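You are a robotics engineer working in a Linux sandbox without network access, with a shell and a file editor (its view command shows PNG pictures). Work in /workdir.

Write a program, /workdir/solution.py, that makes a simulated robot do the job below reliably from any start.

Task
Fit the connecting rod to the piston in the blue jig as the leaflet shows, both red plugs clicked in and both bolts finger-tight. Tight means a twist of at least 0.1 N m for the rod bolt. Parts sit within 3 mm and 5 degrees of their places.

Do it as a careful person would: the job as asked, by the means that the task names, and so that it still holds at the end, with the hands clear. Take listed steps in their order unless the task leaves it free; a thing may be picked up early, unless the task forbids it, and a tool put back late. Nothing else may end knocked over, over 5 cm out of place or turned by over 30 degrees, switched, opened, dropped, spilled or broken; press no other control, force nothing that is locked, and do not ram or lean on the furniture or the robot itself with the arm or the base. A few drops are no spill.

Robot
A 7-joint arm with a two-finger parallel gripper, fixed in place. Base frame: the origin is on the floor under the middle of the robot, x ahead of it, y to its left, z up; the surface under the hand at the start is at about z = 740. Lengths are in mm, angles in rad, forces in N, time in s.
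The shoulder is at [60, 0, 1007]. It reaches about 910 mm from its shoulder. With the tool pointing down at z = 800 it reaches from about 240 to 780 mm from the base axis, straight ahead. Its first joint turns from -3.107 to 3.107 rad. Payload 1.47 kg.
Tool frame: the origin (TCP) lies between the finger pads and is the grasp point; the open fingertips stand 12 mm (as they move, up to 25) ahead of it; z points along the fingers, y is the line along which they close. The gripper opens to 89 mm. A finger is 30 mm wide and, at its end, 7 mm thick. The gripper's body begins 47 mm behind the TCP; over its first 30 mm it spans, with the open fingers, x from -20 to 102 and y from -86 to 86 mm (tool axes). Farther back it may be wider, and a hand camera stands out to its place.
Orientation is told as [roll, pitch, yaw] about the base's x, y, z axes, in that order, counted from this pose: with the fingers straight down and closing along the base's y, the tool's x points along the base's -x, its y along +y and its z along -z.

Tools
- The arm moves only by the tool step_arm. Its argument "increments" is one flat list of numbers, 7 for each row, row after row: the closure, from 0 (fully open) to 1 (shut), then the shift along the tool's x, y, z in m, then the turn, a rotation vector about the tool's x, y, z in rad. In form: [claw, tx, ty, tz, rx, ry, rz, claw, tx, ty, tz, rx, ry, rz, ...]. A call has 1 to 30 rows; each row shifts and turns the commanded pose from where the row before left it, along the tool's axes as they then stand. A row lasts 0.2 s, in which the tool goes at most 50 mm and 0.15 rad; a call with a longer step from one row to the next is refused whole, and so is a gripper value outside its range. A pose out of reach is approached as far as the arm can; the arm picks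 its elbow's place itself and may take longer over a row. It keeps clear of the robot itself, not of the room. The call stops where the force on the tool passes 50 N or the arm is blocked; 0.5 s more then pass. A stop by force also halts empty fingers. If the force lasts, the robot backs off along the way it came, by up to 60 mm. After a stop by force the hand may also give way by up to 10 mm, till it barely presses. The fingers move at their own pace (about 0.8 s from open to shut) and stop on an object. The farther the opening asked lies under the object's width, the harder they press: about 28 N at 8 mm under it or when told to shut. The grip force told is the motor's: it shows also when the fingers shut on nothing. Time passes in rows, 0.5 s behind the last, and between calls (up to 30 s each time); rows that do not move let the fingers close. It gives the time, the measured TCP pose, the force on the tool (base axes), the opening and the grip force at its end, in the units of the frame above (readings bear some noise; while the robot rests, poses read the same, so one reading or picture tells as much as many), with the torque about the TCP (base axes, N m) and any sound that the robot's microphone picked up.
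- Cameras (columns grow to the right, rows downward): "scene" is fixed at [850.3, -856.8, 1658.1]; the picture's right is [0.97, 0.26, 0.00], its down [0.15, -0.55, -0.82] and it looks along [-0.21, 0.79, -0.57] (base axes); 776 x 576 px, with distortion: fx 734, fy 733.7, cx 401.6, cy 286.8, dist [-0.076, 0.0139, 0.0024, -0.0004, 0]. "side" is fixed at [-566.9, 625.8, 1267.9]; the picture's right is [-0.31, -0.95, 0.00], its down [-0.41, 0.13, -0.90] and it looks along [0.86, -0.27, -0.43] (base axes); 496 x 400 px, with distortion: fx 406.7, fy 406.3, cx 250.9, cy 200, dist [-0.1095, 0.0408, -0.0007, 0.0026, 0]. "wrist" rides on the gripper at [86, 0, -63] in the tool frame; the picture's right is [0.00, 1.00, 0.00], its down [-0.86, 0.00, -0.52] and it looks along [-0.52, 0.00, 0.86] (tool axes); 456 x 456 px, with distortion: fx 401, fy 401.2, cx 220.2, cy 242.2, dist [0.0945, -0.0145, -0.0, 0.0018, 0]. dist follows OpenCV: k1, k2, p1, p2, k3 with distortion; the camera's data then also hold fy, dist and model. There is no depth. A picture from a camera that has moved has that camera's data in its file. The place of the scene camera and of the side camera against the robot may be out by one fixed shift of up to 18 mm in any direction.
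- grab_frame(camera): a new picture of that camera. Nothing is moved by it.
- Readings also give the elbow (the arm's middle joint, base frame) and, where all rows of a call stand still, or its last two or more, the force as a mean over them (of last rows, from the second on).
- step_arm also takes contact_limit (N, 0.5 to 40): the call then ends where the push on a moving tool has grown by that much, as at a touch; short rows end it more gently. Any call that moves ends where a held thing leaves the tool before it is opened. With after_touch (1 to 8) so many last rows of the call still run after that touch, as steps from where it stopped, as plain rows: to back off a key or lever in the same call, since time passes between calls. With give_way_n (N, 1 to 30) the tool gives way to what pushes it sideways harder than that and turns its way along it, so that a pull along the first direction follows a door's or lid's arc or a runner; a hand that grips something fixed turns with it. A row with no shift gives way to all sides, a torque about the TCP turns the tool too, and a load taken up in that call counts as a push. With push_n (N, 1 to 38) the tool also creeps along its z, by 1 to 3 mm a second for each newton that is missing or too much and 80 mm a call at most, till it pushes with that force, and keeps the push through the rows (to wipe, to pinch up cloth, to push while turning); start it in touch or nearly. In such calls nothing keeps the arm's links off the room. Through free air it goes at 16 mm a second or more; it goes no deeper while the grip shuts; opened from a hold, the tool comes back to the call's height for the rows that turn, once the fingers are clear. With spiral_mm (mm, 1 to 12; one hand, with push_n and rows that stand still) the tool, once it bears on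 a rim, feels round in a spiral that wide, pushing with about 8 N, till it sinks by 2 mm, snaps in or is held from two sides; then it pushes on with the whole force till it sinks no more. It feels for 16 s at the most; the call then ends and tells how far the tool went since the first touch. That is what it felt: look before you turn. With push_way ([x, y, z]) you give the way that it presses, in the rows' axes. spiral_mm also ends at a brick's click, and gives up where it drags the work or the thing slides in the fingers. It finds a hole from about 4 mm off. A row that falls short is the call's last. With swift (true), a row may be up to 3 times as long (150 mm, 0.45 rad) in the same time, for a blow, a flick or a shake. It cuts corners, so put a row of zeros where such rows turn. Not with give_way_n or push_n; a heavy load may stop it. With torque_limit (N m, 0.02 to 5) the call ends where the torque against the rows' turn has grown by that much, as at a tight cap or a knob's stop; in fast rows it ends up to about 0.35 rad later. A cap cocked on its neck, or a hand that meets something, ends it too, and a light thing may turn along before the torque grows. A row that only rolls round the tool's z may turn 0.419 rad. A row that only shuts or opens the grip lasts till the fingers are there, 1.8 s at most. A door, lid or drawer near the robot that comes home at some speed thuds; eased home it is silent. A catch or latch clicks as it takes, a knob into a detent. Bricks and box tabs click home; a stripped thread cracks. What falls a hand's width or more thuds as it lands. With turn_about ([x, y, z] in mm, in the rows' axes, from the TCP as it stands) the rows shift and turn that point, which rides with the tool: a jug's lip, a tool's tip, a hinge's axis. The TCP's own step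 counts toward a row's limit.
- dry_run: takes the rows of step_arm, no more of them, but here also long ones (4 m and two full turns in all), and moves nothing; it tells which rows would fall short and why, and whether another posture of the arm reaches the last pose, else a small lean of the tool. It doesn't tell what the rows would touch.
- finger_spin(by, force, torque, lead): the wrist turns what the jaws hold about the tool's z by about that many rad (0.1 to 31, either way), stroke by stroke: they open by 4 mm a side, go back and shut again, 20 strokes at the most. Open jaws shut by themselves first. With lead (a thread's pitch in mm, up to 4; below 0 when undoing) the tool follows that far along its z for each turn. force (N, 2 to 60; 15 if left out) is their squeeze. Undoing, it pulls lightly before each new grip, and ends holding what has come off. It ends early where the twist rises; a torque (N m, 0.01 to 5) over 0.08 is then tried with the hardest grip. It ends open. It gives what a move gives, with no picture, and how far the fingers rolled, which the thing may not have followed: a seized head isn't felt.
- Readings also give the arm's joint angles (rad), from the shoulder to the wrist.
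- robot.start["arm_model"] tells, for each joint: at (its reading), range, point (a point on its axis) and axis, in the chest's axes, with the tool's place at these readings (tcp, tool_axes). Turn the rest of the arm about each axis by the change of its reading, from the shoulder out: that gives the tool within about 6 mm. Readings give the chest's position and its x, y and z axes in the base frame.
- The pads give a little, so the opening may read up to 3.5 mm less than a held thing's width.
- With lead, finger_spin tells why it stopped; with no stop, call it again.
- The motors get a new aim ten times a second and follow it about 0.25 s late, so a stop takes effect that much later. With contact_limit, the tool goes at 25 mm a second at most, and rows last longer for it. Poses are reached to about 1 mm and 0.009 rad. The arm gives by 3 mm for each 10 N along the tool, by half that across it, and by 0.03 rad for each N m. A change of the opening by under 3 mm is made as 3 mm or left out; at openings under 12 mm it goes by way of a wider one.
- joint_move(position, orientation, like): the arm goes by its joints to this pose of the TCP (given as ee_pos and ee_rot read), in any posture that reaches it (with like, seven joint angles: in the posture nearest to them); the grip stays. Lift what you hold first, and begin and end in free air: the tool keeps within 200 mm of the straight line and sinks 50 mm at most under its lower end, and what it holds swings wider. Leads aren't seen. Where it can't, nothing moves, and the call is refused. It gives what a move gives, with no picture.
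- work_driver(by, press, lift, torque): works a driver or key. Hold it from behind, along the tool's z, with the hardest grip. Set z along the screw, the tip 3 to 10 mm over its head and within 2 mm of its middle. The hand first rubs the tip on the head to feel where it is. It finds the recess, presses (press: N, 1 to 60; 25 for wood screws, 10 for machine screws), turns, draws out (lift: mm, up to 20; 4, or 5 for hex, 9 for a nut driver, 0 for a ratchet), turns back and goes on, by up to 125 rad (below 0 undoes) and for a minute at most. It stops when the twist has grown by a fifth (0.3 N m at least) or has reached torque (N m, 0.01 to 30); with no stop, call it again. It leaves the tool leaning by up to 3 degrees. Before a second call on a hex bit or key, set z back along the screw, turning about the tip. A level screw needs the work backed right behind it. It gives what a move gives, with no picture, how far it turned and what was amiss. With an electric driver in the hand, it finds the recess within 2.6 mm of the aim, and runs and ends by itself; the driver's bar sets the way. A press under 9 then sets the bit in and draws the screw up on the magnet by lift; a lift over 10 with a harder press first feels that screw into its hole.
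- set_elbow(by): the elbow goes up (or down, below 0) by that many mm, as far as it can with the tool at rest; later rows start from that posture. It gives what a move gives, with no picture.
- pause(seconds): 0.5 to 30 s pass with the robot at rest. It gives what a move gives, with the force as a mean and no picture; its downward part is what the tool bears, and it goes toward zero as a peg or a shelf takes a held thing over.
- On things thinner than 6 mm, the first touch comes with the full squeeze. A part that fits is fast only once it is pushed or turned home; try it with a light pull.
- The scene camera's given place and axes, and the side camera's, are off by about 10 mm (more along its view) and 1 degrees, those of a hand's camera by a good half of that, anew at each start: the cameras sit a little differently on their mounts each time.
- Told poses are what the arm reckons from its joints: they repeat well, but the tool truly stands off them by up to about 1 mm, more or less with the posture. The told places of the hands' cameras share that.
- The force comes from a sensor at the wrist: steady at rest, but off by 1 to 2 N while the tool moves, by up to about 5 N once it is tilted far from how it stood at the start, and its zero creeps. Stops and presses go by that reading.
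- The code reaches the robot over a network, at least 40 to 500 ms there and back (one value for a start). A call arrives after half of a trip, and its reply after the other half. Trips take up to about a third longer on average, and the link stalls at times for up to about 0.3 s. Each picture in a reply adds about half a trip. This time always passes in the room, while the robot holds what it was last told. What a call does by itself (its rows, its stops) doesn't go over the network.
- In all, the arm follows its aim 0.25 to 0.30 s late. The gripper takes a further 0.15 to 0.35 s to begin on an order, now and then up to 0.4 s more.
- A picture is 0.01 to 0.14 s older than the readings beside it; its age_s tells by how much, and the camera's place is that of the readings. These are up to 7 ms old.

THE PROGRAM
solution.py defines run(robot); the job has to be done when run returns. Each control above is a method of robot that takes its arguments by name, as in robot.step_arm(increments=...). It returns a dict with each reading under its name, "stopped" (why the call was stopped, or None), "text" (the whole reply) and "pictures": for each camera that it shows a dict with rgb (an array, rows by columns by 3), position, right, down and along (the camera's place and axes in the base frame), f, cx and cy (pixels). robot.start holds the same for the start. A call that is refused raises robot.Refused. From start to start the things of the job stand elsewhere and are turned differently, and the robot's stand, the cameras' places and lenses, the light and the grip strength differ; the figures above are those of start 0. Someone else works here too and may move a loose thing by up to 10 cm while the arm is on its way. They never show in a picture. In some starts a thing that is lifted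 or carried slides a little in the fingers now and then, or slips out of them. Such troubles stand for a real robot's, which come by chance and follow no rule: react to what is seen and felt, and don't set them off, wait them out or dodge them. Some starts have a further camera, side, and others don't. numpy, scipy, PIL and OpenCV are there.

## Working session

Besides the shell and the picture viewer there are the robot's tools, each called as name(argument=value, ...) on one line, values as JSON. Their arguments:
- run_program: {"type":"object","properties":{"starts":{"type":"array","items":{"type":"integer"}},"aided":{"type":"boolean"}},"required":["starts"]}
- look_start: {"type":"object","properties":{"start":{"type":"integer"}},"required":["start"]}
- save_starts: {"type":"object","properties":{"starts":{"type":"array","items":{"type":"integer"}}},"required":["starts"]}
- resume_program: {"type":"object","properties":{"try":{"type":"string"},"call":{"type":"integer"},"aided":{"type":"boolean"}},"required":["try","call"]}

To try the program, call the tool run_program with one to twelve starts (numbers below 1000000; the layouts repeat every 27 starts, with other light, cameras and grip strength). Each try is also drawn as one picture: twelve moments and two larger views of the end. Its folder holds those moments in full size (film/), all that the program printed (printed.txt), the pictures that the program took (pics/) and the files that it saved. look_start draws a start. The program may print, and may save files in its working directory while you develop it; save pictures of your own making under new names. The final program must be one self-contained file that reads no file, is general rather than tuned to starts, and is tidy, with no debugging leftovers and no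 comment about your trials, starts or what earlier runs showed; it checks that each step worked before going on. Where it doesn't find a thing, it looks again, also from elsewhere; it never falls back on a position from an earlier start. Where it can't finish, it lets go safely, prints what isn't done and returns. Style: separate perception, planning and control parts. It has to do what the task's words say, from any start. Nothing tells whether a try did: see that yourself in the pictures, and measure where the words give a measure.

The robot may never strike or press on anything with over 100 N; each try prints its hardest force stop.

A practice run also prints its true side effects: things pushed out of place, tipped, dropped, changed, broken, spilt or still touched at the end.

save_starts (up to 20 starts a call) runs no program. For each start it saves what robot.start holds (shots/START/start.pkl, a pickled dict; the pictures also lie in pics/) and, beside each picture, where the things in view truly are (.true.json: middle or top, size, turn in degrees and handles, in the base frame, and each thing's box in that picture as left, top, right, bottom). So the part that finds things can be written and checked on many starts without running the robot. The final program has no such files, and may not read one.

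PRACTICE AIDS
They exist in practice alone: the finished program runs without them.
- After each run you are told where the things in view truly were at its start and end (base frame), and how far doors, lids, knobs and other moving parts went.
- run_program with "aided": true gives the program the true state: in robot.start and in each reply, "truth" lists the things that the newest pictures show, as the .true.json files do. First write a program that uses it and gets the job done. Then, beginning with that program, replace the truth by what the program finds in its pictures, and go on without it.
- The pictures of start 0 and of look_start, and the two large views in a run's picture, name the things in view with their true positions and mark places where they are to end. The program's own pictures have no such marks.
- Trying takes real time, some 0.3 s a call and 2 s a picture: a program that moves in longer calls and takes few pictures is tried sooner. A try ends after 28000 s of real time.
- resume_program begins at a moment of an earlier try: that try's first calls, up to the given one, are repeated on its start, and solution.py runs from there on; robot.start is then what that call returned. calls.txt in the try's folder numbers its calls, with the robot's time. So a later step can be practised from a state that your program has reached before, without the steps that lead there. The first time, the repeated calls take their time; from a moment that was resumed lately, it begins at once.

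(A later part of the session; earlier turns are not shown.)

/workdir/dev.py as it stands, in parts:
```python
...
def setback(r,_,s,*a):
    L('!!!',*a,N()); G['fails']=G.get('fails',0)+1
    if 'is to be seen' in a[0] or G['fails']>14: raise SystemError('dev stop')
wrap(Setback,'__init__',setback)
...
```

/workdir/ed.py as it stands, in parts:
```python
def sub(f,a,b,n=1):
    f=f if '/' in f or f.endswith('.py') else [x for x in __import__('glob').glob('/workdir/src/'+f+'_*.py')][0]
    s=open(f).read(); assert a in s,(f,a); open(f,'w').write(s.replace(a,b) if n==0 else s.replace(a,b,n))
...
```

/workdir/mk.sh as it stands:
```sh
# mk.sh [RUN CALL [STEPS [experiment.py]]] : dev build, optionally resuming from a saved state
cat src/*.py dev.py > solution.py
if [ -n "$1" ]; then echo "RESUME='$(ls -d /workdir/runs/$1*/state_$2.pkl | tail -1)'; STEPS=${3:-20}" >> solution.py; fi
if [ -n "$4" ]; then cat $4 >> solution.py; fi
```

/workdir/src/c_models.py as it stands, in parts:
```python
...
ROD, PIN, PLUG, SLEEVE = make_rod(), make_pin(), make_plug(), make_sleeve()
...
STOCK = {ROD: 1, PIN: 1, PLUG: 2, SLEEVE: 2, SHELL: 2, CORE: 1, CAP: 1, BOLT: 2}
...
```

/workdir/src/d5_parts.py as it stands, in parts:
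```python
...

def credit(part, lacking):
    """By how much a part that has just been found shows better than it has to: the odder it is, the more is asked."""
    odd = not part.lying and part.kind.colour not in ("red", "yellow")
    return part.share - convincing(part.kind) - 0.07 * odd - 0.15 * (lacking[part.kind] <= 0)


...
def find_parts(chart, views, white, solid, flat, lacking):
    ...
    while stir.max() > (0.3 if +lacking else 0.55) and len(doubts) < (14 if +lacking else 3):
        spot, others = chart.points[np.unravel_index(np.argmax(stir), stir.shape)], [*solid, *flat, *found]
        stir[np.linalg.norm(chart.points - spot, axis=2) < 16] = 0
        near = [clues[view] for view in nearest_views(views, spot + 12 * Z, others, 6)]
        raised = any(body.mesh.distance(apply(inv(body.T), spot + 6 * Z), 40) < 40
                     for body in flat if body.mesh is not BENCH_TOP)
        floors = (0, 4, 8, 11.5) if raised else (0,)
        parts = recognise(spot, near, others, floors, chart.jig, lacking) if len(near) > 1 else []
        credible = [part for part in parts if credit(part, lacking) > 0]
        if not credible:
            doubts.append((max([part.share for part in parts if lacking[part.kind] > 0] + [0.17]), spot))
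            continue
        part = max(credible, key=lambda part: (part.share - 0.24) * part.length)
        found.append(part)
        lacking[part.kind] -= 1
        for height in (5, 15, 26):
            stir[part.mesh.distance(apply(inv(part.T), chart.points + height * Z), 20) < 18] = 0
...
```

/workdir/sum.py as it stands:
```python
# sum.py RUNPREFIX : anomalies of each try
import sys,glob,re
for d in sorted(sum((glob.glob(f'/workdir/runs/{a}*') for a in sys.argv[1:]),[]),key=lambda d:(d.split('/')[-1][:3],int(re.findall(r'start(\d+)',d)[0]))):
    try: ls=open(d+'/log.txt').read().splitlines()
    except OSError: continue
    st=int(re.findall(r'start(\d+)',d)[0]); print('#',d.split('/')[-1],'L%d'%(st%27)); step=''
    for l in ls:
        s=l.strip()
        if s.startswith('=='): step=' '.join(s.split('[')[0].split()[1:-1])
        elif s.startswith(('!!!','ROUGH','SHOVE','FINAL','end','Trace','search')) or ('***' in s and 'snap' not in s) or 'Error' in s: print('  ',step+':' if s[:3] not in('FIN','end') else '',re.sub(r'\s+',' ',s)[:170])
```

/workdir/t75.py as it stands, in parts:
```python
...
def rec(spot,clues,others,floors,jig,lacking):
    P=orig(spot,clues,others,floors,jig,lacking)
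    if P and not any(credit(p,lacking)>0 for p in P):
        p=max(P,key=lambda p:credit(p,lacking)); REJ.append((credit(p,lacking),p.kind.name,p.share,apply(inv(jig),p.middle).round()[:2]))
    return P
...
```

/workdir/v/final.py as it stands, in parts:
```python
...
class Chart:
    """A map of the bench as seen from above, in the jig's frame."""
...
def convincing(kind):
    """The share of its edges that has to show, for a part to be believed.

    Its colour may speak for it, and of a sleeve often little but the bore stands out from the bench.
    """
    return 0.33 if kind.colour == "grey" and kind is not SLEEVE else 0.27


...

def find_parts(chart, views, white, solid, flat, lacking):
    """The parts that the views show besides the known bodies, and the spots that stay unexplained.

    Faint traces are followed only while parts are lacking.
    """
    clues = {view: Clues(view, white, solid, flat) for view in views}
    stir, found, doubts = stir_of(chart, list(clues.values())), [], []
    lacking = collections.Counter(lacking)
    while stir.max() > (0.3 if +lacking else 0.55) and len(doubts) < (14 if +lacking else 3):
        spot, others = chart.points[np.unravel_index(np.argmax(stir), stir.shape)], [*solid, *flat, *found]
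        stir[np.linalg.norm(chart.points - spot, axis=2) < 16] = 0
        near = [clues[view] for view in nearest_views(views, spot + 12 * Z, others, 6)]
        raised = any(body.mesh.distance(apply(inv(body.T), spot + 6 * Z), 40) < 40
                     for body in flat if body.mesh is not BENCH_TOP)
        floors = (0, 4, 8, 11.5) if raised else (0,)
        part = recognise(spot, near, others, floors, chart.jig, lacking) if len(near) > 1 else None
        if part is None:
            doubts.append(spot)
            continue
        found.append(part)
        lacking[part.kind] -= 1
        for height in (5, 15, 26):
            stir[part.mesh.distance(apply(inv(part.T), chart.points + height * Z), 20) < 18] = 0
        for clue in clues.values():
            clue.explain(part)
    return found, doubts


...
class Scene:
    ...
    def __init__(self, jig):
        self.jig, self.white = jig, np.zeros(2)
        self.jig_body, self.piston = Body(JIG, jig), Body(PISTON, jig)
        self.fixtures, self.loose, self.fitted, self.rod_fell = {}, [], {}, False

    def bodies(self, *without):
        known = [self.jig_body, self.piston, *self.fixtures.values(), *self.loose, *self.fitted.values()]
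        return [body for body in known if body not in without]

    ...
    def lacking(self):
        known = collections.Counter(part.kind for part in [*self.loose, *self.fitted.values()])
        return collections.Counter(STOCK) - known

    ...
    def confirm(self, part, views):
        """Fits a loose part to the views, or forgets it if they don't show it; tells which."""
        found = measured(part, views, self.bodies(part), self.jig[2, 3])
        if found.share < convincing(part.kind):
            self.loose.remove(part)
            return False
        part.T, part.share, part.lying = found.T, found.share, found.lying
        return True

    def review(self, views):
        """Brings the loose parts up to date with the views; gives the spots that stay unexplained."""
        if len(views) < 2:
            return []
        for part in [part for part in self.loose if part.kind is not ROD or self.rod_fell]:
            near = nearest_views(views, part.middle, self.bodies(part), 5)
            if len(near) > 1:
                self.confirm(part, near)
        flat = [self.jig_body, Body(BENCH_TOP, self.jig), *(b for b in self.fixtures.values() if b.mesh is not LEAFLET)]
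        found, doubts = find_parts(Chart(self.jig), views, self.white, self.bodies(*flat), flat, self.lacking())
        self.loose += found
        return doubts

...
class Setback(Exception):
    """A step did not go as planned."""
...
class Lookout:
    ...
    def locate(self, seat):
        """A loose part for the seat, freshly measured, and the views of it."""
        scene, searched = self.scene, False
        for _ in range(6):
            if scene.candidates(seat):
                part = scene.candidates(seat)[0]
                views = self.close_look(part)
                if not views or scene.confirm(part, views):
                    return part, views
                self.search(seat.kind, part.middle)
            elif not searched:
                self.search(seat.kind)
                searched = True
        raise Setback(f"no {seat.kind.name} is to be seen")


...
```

```bash
cd /workdir && cat src/q3_handler.py src/q4_job.py
```

```text
class Load:
    """A part in the hand: `hold` is the tool's pose in the part's frame, `origin` the visit that picked it up."""

    def __init__(self, kind, hold, opening, origin):
        self.kind, self.hold, self.opening, self.origin = kind, hold, opening, origin

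    @property
    def balls(self):
        return load_of(self.kind, self.hold)

    def part_at(self, tool):
        return Part(self.kind, tool @ inv(self.hold))


class Handler:
    """Picks parts up, carries them and sets them down. `unsure` are places where things may not lie as charted."""

    def __init__(self, arm, lookout):
        self.arm, self.lookout, self.scene, self.load, self.unsure = arm, lookout, lookout.scene, None, []

    def space(self, *without):
        return Space(self.arm.kinematics, self.scene.obstacles(*without))

    def go_aloft(self):
        """Draws the arm back, high over the bench."""
        q = np.array([heading(self.scene.jig[:3, 3]), -0.3, 0, 1.9, 0, np.pi - 1.6, 0])
        self.arm.travel(self.scene.obstacles(), self.arm.kinematics.forward(q)[0][0], q)

    def approach(self, goal, posture, opening):
        """Brings the empty hand to the goal, with the jaws at the opening."""
        arm = self.arm
        if abs(opening - arm.opening) > 1:
            if min(self.space().margins(arm.q[None], round(jaws, 0))[0]
                   for jaws in np.linspace(arm.opening, opening, 5)[1:]) < 3:
                self.go_aloft()
            arm.set_jaws(opening)
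        arm.travel(self.scene.obstacles(), goal, posture)

    def pick(self, part, views, visit):
        arm, scene, kind, others = self.arm, self.scene, part.kind, self.scene.bodies(part)
        self.approach(visit.empty, visit.empty_q, visit.opening)
        views = [*views, self.lookout.picture()]
        seen = best_fit(kind, [part.T], views[-1:], others, spread([1, 1, 1, 0.02, 0.02, 0.02]), (4, 2))
        if seen.share < 0.2 and seen.length > 15:
            raise Setback(f"the {kind.name} is no longer there")
        arm.true_up()
        if not arm.slide(visit.tool, 3, 5) and gap(arm.T, visit.tool)[0] > 2.5:
            arm.slide(visit.empty, 4, 12)
            self.unsure.append(part.middle)
            raise Setback(f"the hand met something on its way to the {kind.name}")
        views += [self.lookout.picture()] * 2
        freedom = spread([1, 1, 0.2, 3e-4, 3e-4, 0.03] if part.lying else [1, 1, 1, 0.01, 0.01, 0.01])
        seen = best_fit(kind, [part.T], views, others, freedom, (4, 2))
        hold = clamped(kind, inv(arm.T) @ seen.T @ inv(part.T) @ visit.tool @ inv(visit.hold), visit.hold)
        arm.set_jaws(0)
        if not min(visit.width - 5, 3) < arm.opening < visit.width + 2.2:
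            self.leave(visit)
            raise Setback(f"the jaws did not close on the {kind.name} as they should")
        scene.loose.remove(part)
        self.load = Load(kind, hold, arm.opening, visit)
        if not arm.shift(visit.loaded[:3, 3] - visit.tool[:3, 3], 4, 14) or not self.holds_load():
            raise Setback(f"the {kind.name} did not come up")

    def holds_load(self):
        return self.load is not None and self.arm.opening > 0.5 * self.load.opening

    def visit_with_load(self, seat, alike=None):
        seat = copy.copy(seat)
        seat.steepest += rad(8)
        return visit_with(self.space(), seat, Holds(self.load.hold, self.load.origin.width), alike)

    def carry(self, visit):
        """Brings the load to where it goes in at the visit."""
        load = self.load
        if visit is None:
            raise Setback(f"the {load.kind.name} cannot be brought to its place as it is held")
        load.hold = visit.hold
        if np.all(np.less(gap(self.arm.aim, visit.loaded), (8, 0.12))):
            self.arm.slide(visit.loaded, 3, 12)
        else:
            self.arm.travel(self.scene.obstacles(), visit.loaded, visit.loaded_q, load.balls)
        if not self.holds_load():
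            raise Setback(f"the {load.kind.name} slipped out")
        return visit

    def sight_load(self, view):
        """Corrects the hold by what the view shows of the load; tells whether it had slid markedly."""
        expected = self.load.part_at(view.tool)
        seen = in_hand(expected, view, self.scene.bodies())
        self.load.hold = inv(seen.T) @ view.tool
        distance, angle = seen.kind.misfit(seen.T, expected.T)
        return distance > 1.2 or angle > rad(2.5)

    def aim_by_sight(self, visit, view):
        """Moves the visit by as much as the view shows the jig to be off, and trues the hand up for it."""
        scene = self.scene
        marks = [scene.jig_body, scene.piston, *(part for part in scene.fitted.values() if part.kind in (ROD, CAP))]
        visit.shift(common_shift(marks, view, scene.bodies() + ([self.load.part_at(view.tool)] if self.load else [])))
        self.arm.true_up()

    def line_up(self, seat):
        """Carries the load to its seat, and gives the visit as corrected by sight."""
        if not self.holds_load():
            raise Setback(f"the {seat.kind.name} slipped out")
        visit = self.carry(self.visit_with_load(seat))
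        view = self.lookout.picture()
        if self.sight_load(view):
            anew = self.visit_with_load(seat, AS_IT_IS) or self.visit_with_load(seat)
            if anew or gap(self.load.hold, visit.hold)[1] > rad(5):
                visit, view = self.carry(anew), self.lookout.picture()
        visit.shift(apply(visit.tool @ inv(visit.hold), seat.kind.mesh.middle) - self.load.part_at(visit.tool).middle)
        self.aim_by_sight(visit, view)
        return visit

    def advance(self, visit, way, beyond, touch):
        """Goes in at the visit till a touch, at most so far beyond it; tells how far short of it the tool stays."""
        if self.short_of(visit, way) < 16 or self.arm.slide(shifted(visit.tool, -way * 14), 2.5, touch):
            self.arm.slide(shifted(visit.tool, way * beyond), 1.2, touch)
        return self.short_of(visit, way)

    def short_of(self, visit, way):
        return (visit.tool[:3, 3] - self.arm.T[:3, 3]) @ way

    def leave(self, visit):
        self.load = None
        self.arm.set_jaws(visit.opening)
        self.arm.shift(visit.empty[:3, 3] - visit.tool[:3, 3], 4, 10)

    def set_down(self, visit):
        """Lowers the load onto what is under it and lets it go, as a loose part."""
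        if self.advance(visit, -Z, 0 if visit.gap else 5, 4) > 13:
            self.arm.slide(visit.loaded, 4, 12)
            raise Setback(f"something is in the way of the {self.load.kind.name}")
        part = self.load.part_at(shifted(self.arm.T, -Z * visit.gap))
        part.share = 1.0
        self.scene.loose.append(part)
        self.leave(visit)

    def shove(self, part, wanted=None):
        """Pushes a part out of a tight place, by a shift that is wanted; tells whether there was a way to."""
        arm, load, space = self.arm, self.load, self.space(part)
        pushers = [Rake(load.kind, load.hold, load.origin.width)] if load else [Fingertips(0.0), Fingertips(88.0)]
        plan = plan_shove(space, part, filter(wanted or np.any, roomier_shifts(space, part)), pushers)
        if plan is None:
            return False
        pusher, start, posture, by = plan
        if load:
            arm.travel(self.scene.obstacles(), start, posture, load.balls)
            self.unsure.append(part.middle + by)
            self.rake(by)
        else:
            self.approach(start, posture, pusher.opening)
            arm.true_up()
            arm.shift(by, 2, 8)
        went = (arm.T[:3, 3] - start[:3, 3]) @ unit(by)
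        part.T = shifted(part.T, unit(by) * max(went - pusher.sway, 0))
        arm.shift(-unit(by) * np.clip(went, 0, 8), 2, 15)
        return True

    def holds_firmly(self):
        """Whether the load, by the look of it, still sits in the jaws as it was taken."""
        if not self.holds_load():
            return False
        self.sight_load(self.lookout.picture())
        distance, angle = gap(self.load.hold, self.load.origin.hold)
        return distance < 3 and angle < rad(3)

    def rake(self, by):
        """Pushes with the load, a short way at a time, as long as it stays firm in the jaws."""
        legs = math.ceil(np.linalg.norm(by) / 15)
        for leg in range(legs):
            if not self.holds_firmly():
                return
            if not leg:
                self.arm.true_up()
            if not self.arm.shift(by / legs, 2, 4.5):
                return

    def fetch(self, seat, boldness):
        """Takes a part in such a way that it can go to the seat, by way of the bench if need be."""
        onward = 0 * Z
        for _ in range(6):
            part, views = self.lookout.locate(seat)
            transfer = Transfer(self.space(part), self.scene.jig, part, seat, boldness)
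            if not transfer.has_way_in:
                raise Setback("the hand cannot get at its place")
            plan = transfer.by_grips()
            if plan is None:
                plan = transfer.anyhow()
                doubtful, before = plan is None or boldness % 1 or aslant(plan[0].tool), part.middle
                if doubtful and self.shove(part, lambda by: by @ onward >= 0):
                    onward = part.middle - before
                    continue
            if plan is None:
                raise Setback(f"there is no way to take the {part.kind.name}")
            visit, goal = plan
            self.pick(part, views, visit)
            if goal is seat:
                return
            self.set_down(self.carry(self.visit_with_load(goal)))
        raise Setback(f"no good hold on the {seat.kind.name} was found")

    def recover(self):
        """Ends with an empty hand and a true chart: puts a load back, or looks for one that was lost."""
        arm, load = self.arm, self.load
        if load is not None:
            arm.rest(4)
            if self.holds_load():
                if gap(arm.aim, load.origin.tool)[0] > gap(load.origin.loaded, load.origin.tool)[0] + 3:
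                    arm.travel(self.scene.obstacles(), load.origin.loaded, load.origin.loaded_q, load.balls)
                self.set_down(load.origin)
            elif load.kind is ROD:
                self.load, self.scene.rod_fell, arm.bumped = None, True, True
            else:
                self.load = None
                self.lookout.search(load.kind, load.part_at(arm.T).middle)
        if arm.bumped:
            arm.bumped, self.unsure = False, [None]
        while self.unsure:
            self.lookout.search(None, self.unsure.pop())


class Job:
    """Works through the leaflet: brings each part to its seat, makes it fast, and checks it."""

    TRIES = 7
    TIGHT = 0.15

    def __init__(self, arm, lookout):
        self.arm, self.lookout, self.scene, self.handler = arm, lookout, lookout.scene, Handler(arm, lookout)
        self.seats = assembly(self.scene.jig)
        self.to_do, self.to_rake = dict(self.seats), []

    def work(self):
        for name, seat in list(self.to_do.items()):
            for attempt in range(self.TRIES):
                try:
                    self.handler.recover()
                    self.fit(name, seat, 0.5 * attempt)
                    break
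                except TROUBLES as setback:
                    print(f"{name}: {setback}")
            else:
                return
            del self.to_do[name]

    def fit(self, name, seat, boldness):
        if boldness and name not in self.scene.fitted and self.scene.lacking()[seat.kind]:
            self.look_in_seat(name, seat)
        if name not in self.scene.fitted:
            if boldness % 1 and seat.kind not in (ROD, CAP, BOLT):
                self.rake_with_cap(seat, boldness)
            self.handler.fetch(seat, boldness)
            if seat.kind is ROD:
                self.rake_out()
            visit = self.insert(seat)
            self.scene.fitted[name] = Part(seat.kind, seat.short(visit.gap if seat.kind is PIN else 0))
            self.handler.leave(visit)
        if seat.kind is PIN:
            self.push_home(name, seat, boldness)
        elif seat.kind is BOLT:
            self.tighten(name, seat, boldness)
        elif name == "lower shell":
            self.level(name, seat, boldness)
        elif seat.kind is not PLUG:
            self.check(name, seat, 4.5 if seat.kind is SHELL else 2.6, rad(12 if seat.kind is SLEEVE else 7))
        if seat.kind is ROD and boldness < 1.5:
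            self.check_raking()
        if seat.kind in (CORE, CAP):
            with contextlib.suppress(Setback):
                self.centre_core(boldness)

    def space_ahead(self):
        """The room that the hand will have when the parts are fitted."""
        scene = self.scene
        built = [Part(seat.kind, seat.T) for seat in self.seats.values() if seat.kind is not BOLT]
        return Space(self.arm.kinematics, [*scene.obstacles(*scene.loose, *scene.fitted.values()), *built])

    def rake(self, part, space):
        """Pushes a part with the load, to where it can be taken in that space if possible; tells whether it tried."""
        def frees(by):
            return within_grasp(space, part, by) and within_grasp(space, part, 0.8 * by)

        return self.handler.shove(part, frees) or self.handler.shove(part)

    def rake_out(self):
        """Pushes the parts that the fingers could not get at into the open, with the rod that is in the hand."""
        ahead = self.space_ahead()
        stuck = [part for part in self.scene.loose if is_stuck(ahead, part)]
        self.to_rake = [part.kind for part in stuck]
        for part in stuck:
            with contextlib.suppress(Setback):
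                if self.handler.holds_firmly() and not self.rake(part, ahead):
                    self.to_rake.remove(part.kind)

    def rake_with_cap(self, seat, boldness):
        """Borrows the cap to draw the part for the seat into the open, if the fingers cannot get at it."""
        handler, (part, _) = self.handler, self.lookout.locate(seat)
        if is_stuck(handler.space(part), part):
            handler.fetch(raking_seat(self.scene.jig), boldness)
            self.rake(part, handler.space(part))
            handler.recover()

    def check_raking(self):
        """Looks where the raked parts went; if one is still stuck, the rod has to come out again."""
        self.handler.recover()
        for part in self.scene.loose:
            if part.kind in self.to_rake and is_stuck(self.space_ahead(), part):
                self.scene.loose.append(self.scene.fitted.pop("rod"))
                raise Setback(f"it is needed once more, to rake the {part.kind.name} out")

    def look_in_seat(self, name, seat):
        """Looks whether a part that was lost on its way has dropped into its seat, or stayed half in it."""
        views = self.lookout.close_look(Part(seat.kind, seat.short(10)), 3, (20, 40, 60))
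        found = max((seated(Seat(seat.kind, seat.short(rise), seat.way), views, self.scene.bodies())
                     for rise in (0, 14, 28, 42)), key=lambda part: part.share)
        if found.share > 0.38 and seat.kind is PLUG:
            self.scene.loose.append(found)
        elif found.share > 0.38:
            self.scene.fitted[name] = found

    def insert(self, seat):
        """Brings the load into its seat, lining it up anew where it does not go in; gives the visit."""
        arm, handler = self.arm, self.handler
        for _ in range(3):
            visit = handler.line_up(seat)
            if (self.click_in if seat.kind is PLUG else self.put_in)(visit, seat):
                return visit
            if not handler.holds_load():
                raise Setback("it slipped out")
            arm.shift(-seat.way * ((arm.aim[:3, 3] - visit.loaded[:3, 3]) @ seat.way), 3, 25)
        raise Setback("it does not go in")

    def put_in(self, visit, seat):
        """Lowers or slides the load in, feeling for the hole if it lands on the rim; tells whether it went in."""
        arm, handler = self.arm, self.handler
        heavy = seat.kind in (ROD, PIN)
        beyond = 0 if seat.kind in (PIN, BOLT) or seat is self.seats["upper shell"] else visit.gap + 3
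        if handler.advance(visit, seat.way, beyond, 8 if heavy else 4) > 1.8 and handler.holds_load():
            arm.feel_in(seat.way, 8 if heavy else 5, 3)
            if handler.holds_load():
                handler.sight_load(self.lookout.picture())
        if not handler.holds_load():
            return False
        part = handler.load.part_at(arm.T)
        short = (apply(seat.T, part.mesh.middle) - part.middle) @ seat.way
        aside, angle = seat.kind.misfit(part.T, seat.short(short))
        return short < visit.gap + 2.2 and aside < 3 and angle < rad(8)

    def click_in(self, visit, seat):
        """Presses a plug in, ever harder; tells whether it clicked."""
        arm, handler, clicks = self.arm, self.handler, self.arm.clicks
        handler.advance(visit, seat.way, 6, 8)
        for force in (12, 22, 36):
            if arm.clicks == clicks and handler.holds_load():
                arm.feel_in(seat.way, force, 2.5)
        if arm.clicks > clicks:
            arm.rest(2)
            arm.shift(arm.force / 6, 1.5, 20)
        return arm.clicks > clicks

    def reach_for(self, name, seat, holds, boldness):
        """Brings the empty hand to where it goes in to work on a fitted part with one of the holds."""
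        holds.cost = holds.cost + boldness * DICE.random(len(holds))
        visit = visit_with(self.handler.space(self.scene.fitted[name]), seat, holds, AS_IT_IS)
        if visit is None:
            raise Setback("the hand cannot get at it")
        self.handler.approach(visit.loaded, visit.loaded_q, visit.width)
        self.handler.aim_by_sight(visit, self.lookout.picture())
        return visit

    def push_home(self, name, seat, boldness):
        """Pushes the pin to the piston's middle with the fingertips."""
        pin = self.scene.fitted[name]
        run = gap(pin.T, seat.T)[0] + 12
        visit = self.reach_for(name, Seat(PIN, seat.T, seat.way, [run], [(3, 0, 0)]), pin_pushes(), boldness)
        short = self.handler.advance(visit, seat.way, 2.5, 20) + visit.gap
        pin.T = seat.short(max(short, 0))
        self.arm.shift(-seat.way * 16, 3, 20)
        if short > 2.8:
            raise Setback(f"it sticks {short:.0f} mm short of its place")

    def level(self, name, seat, boldness):
        """Presses the higher end of the lower shell flush with the rod's split face, till it lies level."""
        for allowed in (1, 1.5, 2, 2.5):
            views = self.check(name, seat, 5, rad(30))
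            roll = shell_roll(seat, views, self.scene.bodies(self.scene.fitted[name]))
            if abs(roll) < rad(allowed):
                return
            presses = shell_presses(np.sign(roll))
            visit = self.reach_for(name, Seat(SHELL, seat.T, -Z, [25], [(2, 0, 0)]), presses, boldness)
            self.handler.advance(visit, -Z, 8, 10)
            self.arm.slide(visit.loaded, 4, 30)
        raise Setback("it does not lie level")

    def centre_core(self, boldness):
        """Draws the core, and with it the shells, to the rod's middle by shutting the jaws on it, if it stands off."""
        arm, core, seat = self.arm, self.scene.fitted["core"], self.seats["core"]
        found = seated(seat, self.lookout.close_look(core, 2, (40, 60)), self.scene.bodies(core), 1.5)
        if found.share > 0.22 and abs((found.middle - core.middle) @ self.scene.jig[:3, 0]) > 0.8:
            visit = self.reach_for("core", Seat(CORE, seat.T, -Z, [40], [(0, 0, 0)]), core_clamps(), boldness)
            if self.handler.advance(visit, -Z, 0, 5) < 2:
                arm.set_jaws(29)
                arm.set_jaws(visit.width)
            arm.slide(visit.loaded, 4, 10)

    def tighten(self, name, seat, boldness):
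        """Screws a bolt in with the fingers till it is tight; one that has sunk past its thread is lifted into it."""
        self.check(name, seat, 9)
        arm, sunk = self.arm, gap(self.scene.fitted[name].T, seat.T)[0] < 3.5
        turns = bolt_turns(self.handler.space(), seat)
        visit = self.reach_for(name, Seat(BOLT, seat.T, -Z, [35], [(0, 0, 0)]), turns, boldness)
        if self.handler.advance(visit, -Z, 0, 5) > 2:
            arm.slide(visit.loaded, 4, 10)
            raise Setback("the fingers do not get round its head")
        if sunk:
            arm.set_jaws(0)
            arm.shift(12 * Z, 1, 5)
            arm.set_jaws(visit.width)
            arm.slide(visit.tool, 2, 5)
        tight = arm.screw(13, self.TIGHT, 11)
        arm.shift(35 * Z, 4, 10)
        if not tight:
            raise Setback("it does not get tight")
        self.check(name, seat)

    def check(self, name, seat, slack=2.6, slant=rad(7)):
        """Looks whether a part sits in its seat, and gives the views; if it does not, it counts as loose again."""
        scene, part, views = self.scene, self.scene.fitted[name], []
        for slants in ((40, 60), (20, 50)):
            views += self.lookout.close_look(part, 2, slants)
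            found = seated(seat, views, scene.bodies(part))
            distance, angle = seat.kind.misfit(found.T, seat.T)
            if found.share > 0.22 and distance < slack and angle < slant:
                part.T = found.T if distance > 2.6 else seat.T
                return views
        del scene.fitted[name]
        if found.share > 0.3:
            scene.loose.append(found)
            raise Setback(f"it sits {distance:.1f} mm and {math.degrees(angle):.0f} degrees off")
        self.lookout.search(seat.kind, part.middle)
        raise Setback("it is not in its place")

    def withdraw(self):
        """Empties the hand and draws the arm back from the bench."""
        self.handler.recover()
        self.handler.go_aloft()


def run(robot):
    arm = Arm(robot)
    lookout = Lookout(arm)
    for attempt in range(3):
        try:
            lookout.survey(use_fixed_cameras=attempt == 0)
            break
        except TROUBLES as setback:
            print(f"survey: {setback}")
    if lookout.scene is None:
        print("Not done: nothing was fitted, as the jig was not found.")
        return
    job = Job(arm, lookout)
    job.work()
    try:
        job.withdraw()
    except TROUBLES as setback:
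        print(f"withdrawing: {setback}")
    print(f"Not done: {', '.join(job.to_do)}." if job.to_do else "All parts are fitted.")
```

```bash
cd /workdir && cat > /tmp/e.py <<'EOF'
from ed import *
sub('d5','''    """The share of its edges that has to show, for a part to be believed.

    Its colour may speak for it, and of a sleeve often little but the bore stands out from the bench.
    """
    return 0.31 if kind.colour == "grey" and kind is not SLEEVE else 0.27
''','''    """The share of its edges that has to show, for a part to be believed.

    Its colour may speak for it, and of a sleeve often little but the bore stands out from the bench.
    """
    return 0.27 if kind.colour != "grey" else 0.3 if kind is SLEEVE else 0.35
''')
sub('d5','''def credit(part, lacking):''','''def credit(part, lacking, bars):''')
sub('d5','''part.share - convincing(part.kind) - 0.07''','''part.share - bars[part.kind] - 0.07''')
sub('d5','''def find_parts(chart, views, white, solid, flat, lacking):''','''def find_parts(chart, views, white, solid, flat, lacking, bars):''')
sub('d5','''    Faint traces are followed only while parts are lacking.
''','''    Faint traces are followed only while parts are lacking. `bars` holds the convincing share for each kind.
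''')
sub('d5','credit(part, lacking) > 0','credit(part, lacking, bars) > 0')
sub('d6','''        self.fixtures, self.loose, self.fitted, self.rod_fell = {}, [], {}, False
''','''        self.fixtures, self.loose, self.fitted, self.rod_fell = {}, [], {}, False
        self.bars = {kind: convincing(kind) for kind in STOCK}
''')
sub('d6','found.share < convincing(part.kind)','found.share < self.bars[part.kind]')
sub('d6','''        found, doubts = find_parts(Chart(self.jig), views, self.white, self.bodies(*flat), flat, self.lacking())
''','''        solid = self.bodies(*flat)
        found, doubts = find_parts(Chart(self.jig), views, self.white, solid, flat, self.lacking(), self.bars)
''')
sub('q2','''        """A loose part for the seat, freshly measured, and the views of it."""''','''        """A loose part for the seat, freshly measured, and the views of it; after a vain search, less is asked."""''')
sub('q2','''        raise Setback(f"no {seat.kind.name} is to be seen")''','''        scene.bars[seat.kind] = max(scene.bars[seat.kind] - 0.04, 0.23)
        raise Setback(f"no {seat.kind.name} is to be seen")''')
EOF
python /tmp/e.py && grep -n "convincing\|colour" src/c_models.py | head -20; sed -i "s/    if 'is to be seen' in a\[0\] or G\['fails'\]>14: raise SystemError('dev stop')/    G['unseen']=G.get('unseen',0)+('is to be seen' in a[0])\n    if G['unseen']>1 or G['fails']>14: raise SystemError('dev stop')/" dev.py && sed -i 's/credit(p,lacking)/credit(p,lacking,{k:convincing(k) for k in STOCK})/g' t75.py && cat src/*.py > v/final.py && python chk.py v/final.py && awk 'length>120' v/final.py | wc -l && sh mk.sh && export OMP_NUM_THREADS=1 OPENBLAS_NUM_THREADS=1 && ls runs | tail -8 && timeout 500 python t75.py 069_start147 
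```

```text
111:    def __init__(self, name, mesh, colour, rests, grips, lathed=False, reversible=False, rolls=(0,), drops=(0,),
113:        self.name, self.mesh, self.colour, self.grips, self.lathed = name, mesh, colour, grips, lathed
used once: ['__len__', '__getitem__']
dups []
0
065_start26
066_start112
067_start112
068_start112
069_start144
069_start145
069_start146
069_start147
069_start147 11 missed [] extra ['bolt [-238.  132.    7.] 0.40'] min bolt [-238.  132.    7.] 0.40 rej ['-0.08 sleeve 0.22 [-443.  112.]', '-0.11 sleeve 0.19 [-456.  155.]'] 125s
```

run_program(starts=[148,149,150,151], aided=false)

```text
start 148: the program ran to its end; ended at 2226 s after 905 calls; force stops 0; side effects: none; picture: runs/070_start148/film.png
truly, at the start (base frame, mm): connecting rod middle [535.0, 335.0, 831.0], turned -40.0 degrees; rod bearing cap middle [709.0, 68.0, 757.0], turned -72.0 degrees; bare piston middle [407.0, 421.0, 790.0], turned -45.0 degrees; gudgeon pin middle [457.0, 543.0, 753.0], turned -136.0 degrees; bearing shell middle [464.0, 205.0, 753.0], turned 30.0 degrees; bearing shell middle [648.0, 112.0, 753.0], turned -52.0 degrees; yellow transit core middle [393.0, 257.0, 768.0], turned 137.0 degrees; dowel sleeve middle [213.0, 449.0, 756.0], turned 156.0 degrees; red pin plug middle [264.0, 546.0, 767.0], turned 119.0 degrees; red pin plug middle [523.0, 137.0, 767.0], turned 126.0 degrees; rod bolt middle [109.0, 492.0, 746.0], turned -140.0 degrees; rod bolt middle [190.0, 590.0, 752.0], turned 24.0 degrees; wide parts board middle [278.0, 560.0, 759.0], turned -54.0 degrees
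truly, at the end (base frame, mm): connecting rod middle [407.0, 421.0, 859.0], turned -46.0 degrees; rod bearing cap middle [408.0, 421.0, 953.0], turned -46.0 degrees; bare piston middle [407.0, 422.0, 790.0], turned -45.0 degrees; gudgeon pin middle [407.0, 421.0, 801.0], turned 135.0 degrees; bearing shell middle [409.0, 420.0, 923.0], turned 134.0 degrees; bearing shell middle [409.0, 419.0, 949.0], turned -46.0 degrees; yellow transit core middle [408.0, 420.0, 935.0], turned 134.0 degrees; red pin plug middle [381.0, 448.0, 801.0], turned 44.0 degrees; red pin plug middle [433.0, 396.0, 801.0], turned 45.0 degrees; rod bolt middle [433.0, 447.0, 947.0], turned 98.0 degrees; rod bolt middle [381.0, 396.0, 947.0], turned 130.0 degrees; orange rod stand middle [542.0, 342.0, 816.0], turned -40.0 degrees
rod: it is needed once more, to rake the sleeve out
rod: it is needed once more, to rake the sleeve out
All parts are fitted.

start 149: the program ran to its end; ended at 1310 s after 629 calls; force stops 0; side effects: none; picture: runs/070_start149/film.png
truly, at the start (base frame, mm): connecting rod middle [545.0, 191.0, 831.0], turned -48.0 degrees; rod bearing cap middle [720.0, 18.0, 757.0], turned -161.0 degrees; bare piston middle [478.0, 351.0, 790.0], turned -45.0 degrees; gudgeon pin middle [620.0, 299.0, 753.0], turned 103.0 degrees; bearing shell middle [777.0, -49.0, 753.0], turned 136.0 degrees; bearing shell middle [775.0, 88.0, 753.0], turned -64.0 degrees; yellow transit core middle [692.0, 218.0, 776.0], turned -136.0 degrees; dowel sleeve middle [493.0, 482.0, 748.0], turned -36.0 degrees; dowel sleeve middle [340.0, 326.0, 748.0], turned 112.0 degrees; red pin plug middle [309.0, 479.0, 767.0], turned 133.0 degrees; red pin plug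 middle [585.0, 75.0, 767.0], turned 124.0 degrees; rod bolt middle [323.0, 369.0, 752.0], turned 43.0 degrees; rod bolt middle [259.0, 369.0, 747.0], turned -90.0 degrees; rod leaflet middle [71.0, 752.0, 873.0], turned -35.0 degrees; wide parts board middle [320.0, 496.0, 759.0], turned -40.0 degrees
truly, at the end (base frame, mm): connecting rod middle [478.0, 350.0, 859.0], turned -46.0 degrees; rod bearing cap middle [478.0, 350.0, 953.0], turned 135.0 degrees; bare piston middle [478.0, 351.0, 790.0], turned -45.0 degrees; bearing shell middle [478.0, 348.0, 923.0], turned 134.0 degrees; bearing shell middle [480.0, 350.0, 949.0], turned -46.0 degrees; yellow transit core middle [478.0, 350.0, 935.0], turned 134.0 degrees; dowel sleeve middle [504.0, 376.0, 937.0], turned -29.0 degrees; red pin plug middle [452.0, 377.0, 801.0], turned -135.0 degrees; red pin plug middle [504.0, 325.0, 801.0], turned 45.0 degrees; rod bolt middle [452.0, 325.0, 947.0], turned 132.0 degrees; rod bolt middle [504.0, 376.0, 947.0], turned -82.0 degrees; orange rod stand middle [552.0, 197.0, 816.0], turned -48.0 degrees
All parts are fitted.

start 150: the program ran to its end; ended at 1894 s after 819 calls; force stops 0; side effects: none; picture: runs/070_start150/film.png
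truly, at the start (base frame, mm): connecting rod middle [430.0, -229.0, 831.0], turned -109.0 degrees; rod bearing cap middle [385.0, -530.0, 757.0], turned -69.0 degrees; bare piston middle [486.0, -90.0, 790.0], turned -90.0 degrees; gudgeon pin middle [440.0, -4.0, 754.0], turned 3.0 degrees; bearing shell middle [594.0, -519.0, 753.0], turned 177.0 degrees; bearing shell middle [541.0, -448.0, 753.0], turned -100.0 degrees; yellow transit core middle [617.0, -410.0, 767.0], turned 78.0 degrees; dowel sleeve middle [617.0, -87.0, 748.0], turned -40.0 degrees; dowel sleeve middle [607.0, -164.0, 748.0], turned 55.0 degrees; red pin plug middle [445.0, 111.0, 767.0], turned 73.0 degrees; red pin plug middle [386.0, -362.0, 767.0], turned 83.0 degrees; rod bolt middle [552.0, 170.0, 755.0], turned -54.0 degrees; rod bolt middle [390.0, 214.0, 751.0], turned 99.0 degrees; orange rod stand middle [439.0, -232.0, 816.0], turned -109.0 degrees; wide parts board middle [466.0, 111.0, 759.0], turned -100.0 degrees
truly, at the end (base frame, mm): connecting rod middle [486.0, -90.0, 859.0], turned -91.0 degrees; rod bearing cap middle [486.0, -90.0, 953.0], turned 89.0 degrees; bare piston middle [486.0, -90.0, 790.0], turned -90.0 degrees; gudgeon pin middle [486.0, -90.0, 801.0], turned 90.0 degrees; bearing shell middle [401.0, -198.0, 764.0], turned -26.0 degrees; bearing shell middle [484.0, -89.0, 945.0], turned -91.0 degrees; yellow transit core middle [486.0, -90.0, 933.0], turned -91.0 degrees; dowel sleeve middle [450.0, -89.0, 937.0], turned 80.0 degrees; red pin plug middle [486.0, -53.0, 801.0], turned -3.0 degrees; red pin plug middle [486.0, -127.0, 801.0], turned 0.0 degrees; rod bolt middle [450.0, -89.0, 947.0], turned -135.0 degrees; rod bolt middle [523.0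, -90.0, 947.0], turned -66.0 degrees; orange rod stand middle [439.0, -232.0, 816.0], turned -109.0 degrees; wide parts board middle [466.0, 111.0, 759.0], turned -100.0 degrees
right plug: the plug cannot be brought to its place as it is held
right plug: the plug cannot be brought to its place as it is held
All parts are fitted.

start 151: the program ran to its end; ended at 1570 s after 776 calls; force stops 0; side effects: none; picture: runs/070_start151/film.png
truly, at the start (base frame, mm): 
truly, at the end (base frame, mm): connecting rod middle [536.0, 260.0, 859.0], turned 89.0 degrees; rod bearing cap middle [536.0, 260.0, 953.0], turned -90.0 degrees; bare piston middle [536.0, 260.0, 790.0], turned -90.0 degrees; gudgeon pin middle [536.0, 259.0, 801.0], turned -90.0 degrees; bearing shell middle [536.0, 259.0, 923.0], turned 90.0 degrees; bearing shell middle [536.0, 260.0, 949.0], turned -91.0 degrees; yellow transit core middle [536.0, 260.0, 935.0], turned -90.0 degrees; red pin plug middle [536.0, 297.0, 801.0], turned 0.0 degrees; red pin plug middle [536.0, 223.0, 801.0], turned 0.0 degrees; rod bolt middle [572.0, 260.0, 947.0], turned 122.0 degrees; rod bolt middle [499.0, 260.0, 947.0], turned 96.0 degrees; orange rod stand middle [593.0, 117.0, 816.0], turned -91.0 degrees; narrow parts board middle [513.0, -19.0, 753.0], turned -87.0 degrees
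All parts are fitted.
```

```bash
cd /workdir && python sum.py 070 && sed -n '/== lower shell/,/== upper shell/p' runs/070_start150/log.txt | cut -c1-220
```

```text
# 070_start148 L13
   rod: SHOVE? stuck True sleeve [ 44.1 114.8 8. ] lying 0.49 35s
   rod: SHOVE sleeve [ 44.1 114.8 8. ] lying 0.49 None 34s
   rod: SHOVE sleeve [ 44.1 114.8 8. ] lying 0.49 ('[ 45.5 102.5 143.5] tilt 16 lean -3 cam -20', 24.0, array([21., -6.])) 109s
   rod: search None [ 65.3 109.1 8.1]
   rod: SHOVE? stuck True sleeve [ 59.6 110.2 8.1] lying 0.45 33s
   rod: !!! it is needed once more, to rake the sleeve out [c169 p41]
   rod: SHOVE? stuck True sleeve [ 59.6 110.2 8.1] lying 0.45 33s
   rod: SHOVE sleeve [ 59.6 110.2 8.1] lying 0.45 ('[ 59.8 3. 119.4] tilt 44 lean -44 cam 13', 24.0, array([11., 19.])) 125s
   rod: search None [ 70.6 129.2 8.1]
   rod: SHOVE? stuck True sleeve [ 69.6 120.8 8.1] lying 0.41 31s
   rod: !!! it is needed once more, to rake the sleeve out [c269 p58]
   rod: SHOVE? stuck True sleeve [ 69.6 120.8 8.1] lying 0.41 29s
   rod: SHOVE sleeve [ 69.6 120.8 8.1] lying 0.41 None 14s
   rod: SHOVE sleeve [ 69.6 120.8 8.1] lying 0.41 ('[ 59.4 111.1 150.5] tilt 15 lean 13 cam -163', 24.0, array([ 25., -94.])) 130s
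   rod: !!! not firm (np.float64(5.934540856366739), np.float64(0.00830108936568208)) [c309 p67]
   rod: search None [94.5 27.1 8.1]
   rod: SHOVE? stuck False sleeve [79.6 87.7 8.1] lying 0.44 44s
   pin: search pin [399.2 37.7 14.9]
   front sleeve: ROUGH ('[71.9 83.6 38.4] tilt 5 lean 1 cam 26', 'w 16.0 op 20', 'STAGE [400. 38. 8.]') 44s
    end [c905 p181] clock 2226 real 3219 cpu 1057
# 070_start149 L14
    end [c629 p120] clock 1310 real 1449 cpu 190
# 070_start150 L15
   rod: SHOVE? stuck True sleeve [ -3.4 130.4 8. ] lying 0.42 28s
   rod: SHOVE sleeve [ -3.4 130.4 8. ] lying 0.42 ('[-49.5 106.6 120.2] tilt 39 lean -0 cam 21', 24.0, array([-94., -25.])) 88s
   rod: search None [-97. 105.2 8.1]
   right plug: !!! the plug cannot be brought to its place as it is held [c261 p59]
   right plug: !!! the plug cannot be brought to its place as it is held [c286 p65]
   core: *** heard: thud [c562 p113]
    end [c819 p160] clock 1894 real 2304 cpu 400
# 070_start151 L16
   rod: SHOVE? stuck True bolt [81.9 15.1 8.2] lying 0.51 52s
   rod: SHOVE? stuck True sleeve [-18.4 140.5 7.9] lying 0.37 27s
   rod: SHOVE bolt [81.9 15.1 8.2] lying 0.51 None 272s
   rod: SHOVE bolt [81.9 15.1 8.2] lying 0.51 None 399s
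   rod: SHOVE sleeve [-18.4 140.5 7.9] lying 0.37 ('[-56.1 107.9 125.8] tilt 36 lean -8 cam 11', 24.0, array([-60., -16.])) 155s
   rod: search None [-78.3 124.5 8. ]
   front bolt: ROUGH None 54s
   front bolt: SHOVE bolt [81.7 14.8 8.2] lying 0.54 ('[85.6 11.9 33.1] tilt 51 lean -51 cam -1', 0.0, array([ -0., -128.])) 47s
   front bolt: search bolt [ 81.8 -101.8 6.6]
    end [c776 p147] clock 1570 real 2858 cpu 1283
== lower shell 0.0 [c434 p89] clock 1039 real 1322 cpu 357
  confirm True shell [429.4 107.8  25.8] lying 0.55 by 0.4 mm 0.2 deg [c442 p91]
  plan ('[429.3 104.6  36.6] tilt 15 lean 0 cam -93', 'w 52.8 op 66', 'STAGE [160.   83.   26.4]') 2s
  picked op 52.4 refit 0.7 mm 0.1 deg [c453 p93]
  carried [161.6  80.3  36.5] tilt 15 lean 0 cam -60 gap 0 op 65.8 [c455 p93]
  touch 4 [161.2  81.3  36.7] F[0.9 0.3 0.6] op 52.4 the force on the tool changed by as much as w to go 5.4 [c457 p93]
  advanced short 0.3 [161.2  81.3  36.7] F[0.9 0.3 0.6] op 52.4 the force on the tool changed by as much as w [c457 p93]
  left [161.1  80.9  81.6] F[ 0.6  0.  -0.1] op 66.0  [c459 p93]
  confirm True shell [159.7  84.4  26.3] lying 0.61 by 0.6 mm 0.4 deg [c469 p95]
  plan ('[164.9  87.4  25.8] tilt 0 lean -0 cam 30', 'w 23.7 op 37', '') 0s
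  true_up 2.2 0.004 -> 0.5 0.004
  picked op 23.6 refit 0.6 mm 0.1 deg [c482 p97]
  carried [  0.    6.4 209.2] tilt 0 lean -0 cam 90 gap 14 op 31.7 [c485 p97]
  pads 0.61 [0.4 0.5] -0.0 deg  p98
  jig seen [-0.   0.7  1.3]
  touch 4 [  1.    6.8 204.6] F[ 0.6 -0.5 -0. ] op 23.6 the force on the tool changed by as much as w to go 10.6 [c489 p98]
  advanced short -6.4 [  1.    6.8 204.6] F[ 0.6 -0.5 -0. ] op 23.6 the force on the tool changed by as much as w [c489 p98]
  left [  0.6   6.6 249.9] F[ 0.5 -0.1 -0. ] op 32.0  [c491 p98]
  check 0.74 [2.5 0.3 0.1] r[ 2.9  0.  -0.6]  [c497 p100]
  ROLL -1.5  0s [c497 p100]
  jig seen [-0.3  0.  -0.2]
  touch 10 [ -0.2 -22.1 220.8] F[0.7 0.  1.2] op 16.0 the force on the tool changed by as much as w to go 6.3 [c503 p101]
  advanced short -1.9 [ -0.2 -22.1 220.8] F[0.7 0.  1.2] op 16.0 the force on the tool changed by as much as w [c503 p101]
  check 0.71 [ 2.6  0.5 -0.1] r[ 2.5  0.2 -0.1]  [c511 p103]
  ROLL 2.7  0s [c511 p103]
  jig seen [ 0.  -0.2 -0.3]
  advanced short -1.9 [ -0.   23.  220.6] F[ 0.2 -3.1  7.9] op 16.0  [c516 p104]
  check 0.70 [ 2.7  0.4 -0. ] r[-0.3  0.4 -0.4]  [c524 p106]
  ROLL -0.2  0s [c524 p106]
== core 0.0 [c524 p106] clock 1237 real 1492 cpu 374
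  confirm True core [321.1 130.9  27.7] lying 0.39 by 0.4 mm 0.9 deg [c533 p108]
  plan ('[318.6 118.9  49. ] tilt 30 lean 0 cam -102', 'w 32.0 op 45', '') 0s
  picked op 32.0 refit 0.4 mm 0.0 deg [c544 p110]
  carried [  0.   -0.2 220.9] tilt 0 lean 0 cam 90 gap 0 op 40.0 [c548 p110]
  pads 0.36 [-0.3 -0.2] -0.0 deg  p111
  jig seen [0.  0.2 0.7]
  touch 4 [ -0.6  -0.4 233. ] F[ 0.5  0.2 -0.1] op 32.0 the force on the tool changed by as much as w to go 14.6 [c552 p111]
  advanced short 11.6 [ -0.6  -0.4 233. ] F[ 0.5  0.2 -0.1] op 32.0 the force on the tool changed by as much as w [c552 p111]
  spiral 5 3 moved [ 2.  -6.7 -1.6] [  1.4  -7.1 231.4] F[ 1.2 -0.7  4.1] op 32.0 it sank and bears again, or is held from two  [c553 p111]
  pads 0.35 [0.  0.1] -0.0 deg  p112
  carried [ -0.5   0.  220.8] tilt 0 lean 0 cam 91 gap 0 op 40.0 [c557 p112]
  pads 0.37 [-0.2 -0. ] -0.0 deg  p113
  jig seen [-0.1 -0.1  0.4]
  touch 4 [  0.2  -0.5 232.4] F[ 0.5  0.1 -0. ] op 32.0 the force on the tool changed by as much as w to go 14.2 [c561 p113]
  advanced short 11.2 [  0.2  -0.5 232.4] F[ 0.5  0.1 -0. ] op 32.0 the force on the tool changed by as much as w [c561 p113]
  *** heard: thud [c562 p113]
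  spiral 5 3 moved [  1.4  -2.2 -13.7] [  1.6  -2.7 218.7] F[1.  0.5 3.8] op 32.0 it sank and bears again, or is held from two  [c562 p113]
  pads 0.39 [0.3 0.4] 0.0 deg  p114
  left [  1.8  -3.  262.9] F[ 0.3  0.3 -0.4] op 40.0  [c566 p114]
  check 0.48 [ 0.3  0.1 -1.9] r[0.  0.2 0.2]  [c572 p116]
  check 0.49 [-0.2  0.1 -3. ] r[-0.  -0.7  1.2]  [c578 p118]
== upper shell 0.0 [c578 p118] clock 1368 real 1639 cpu 377
```

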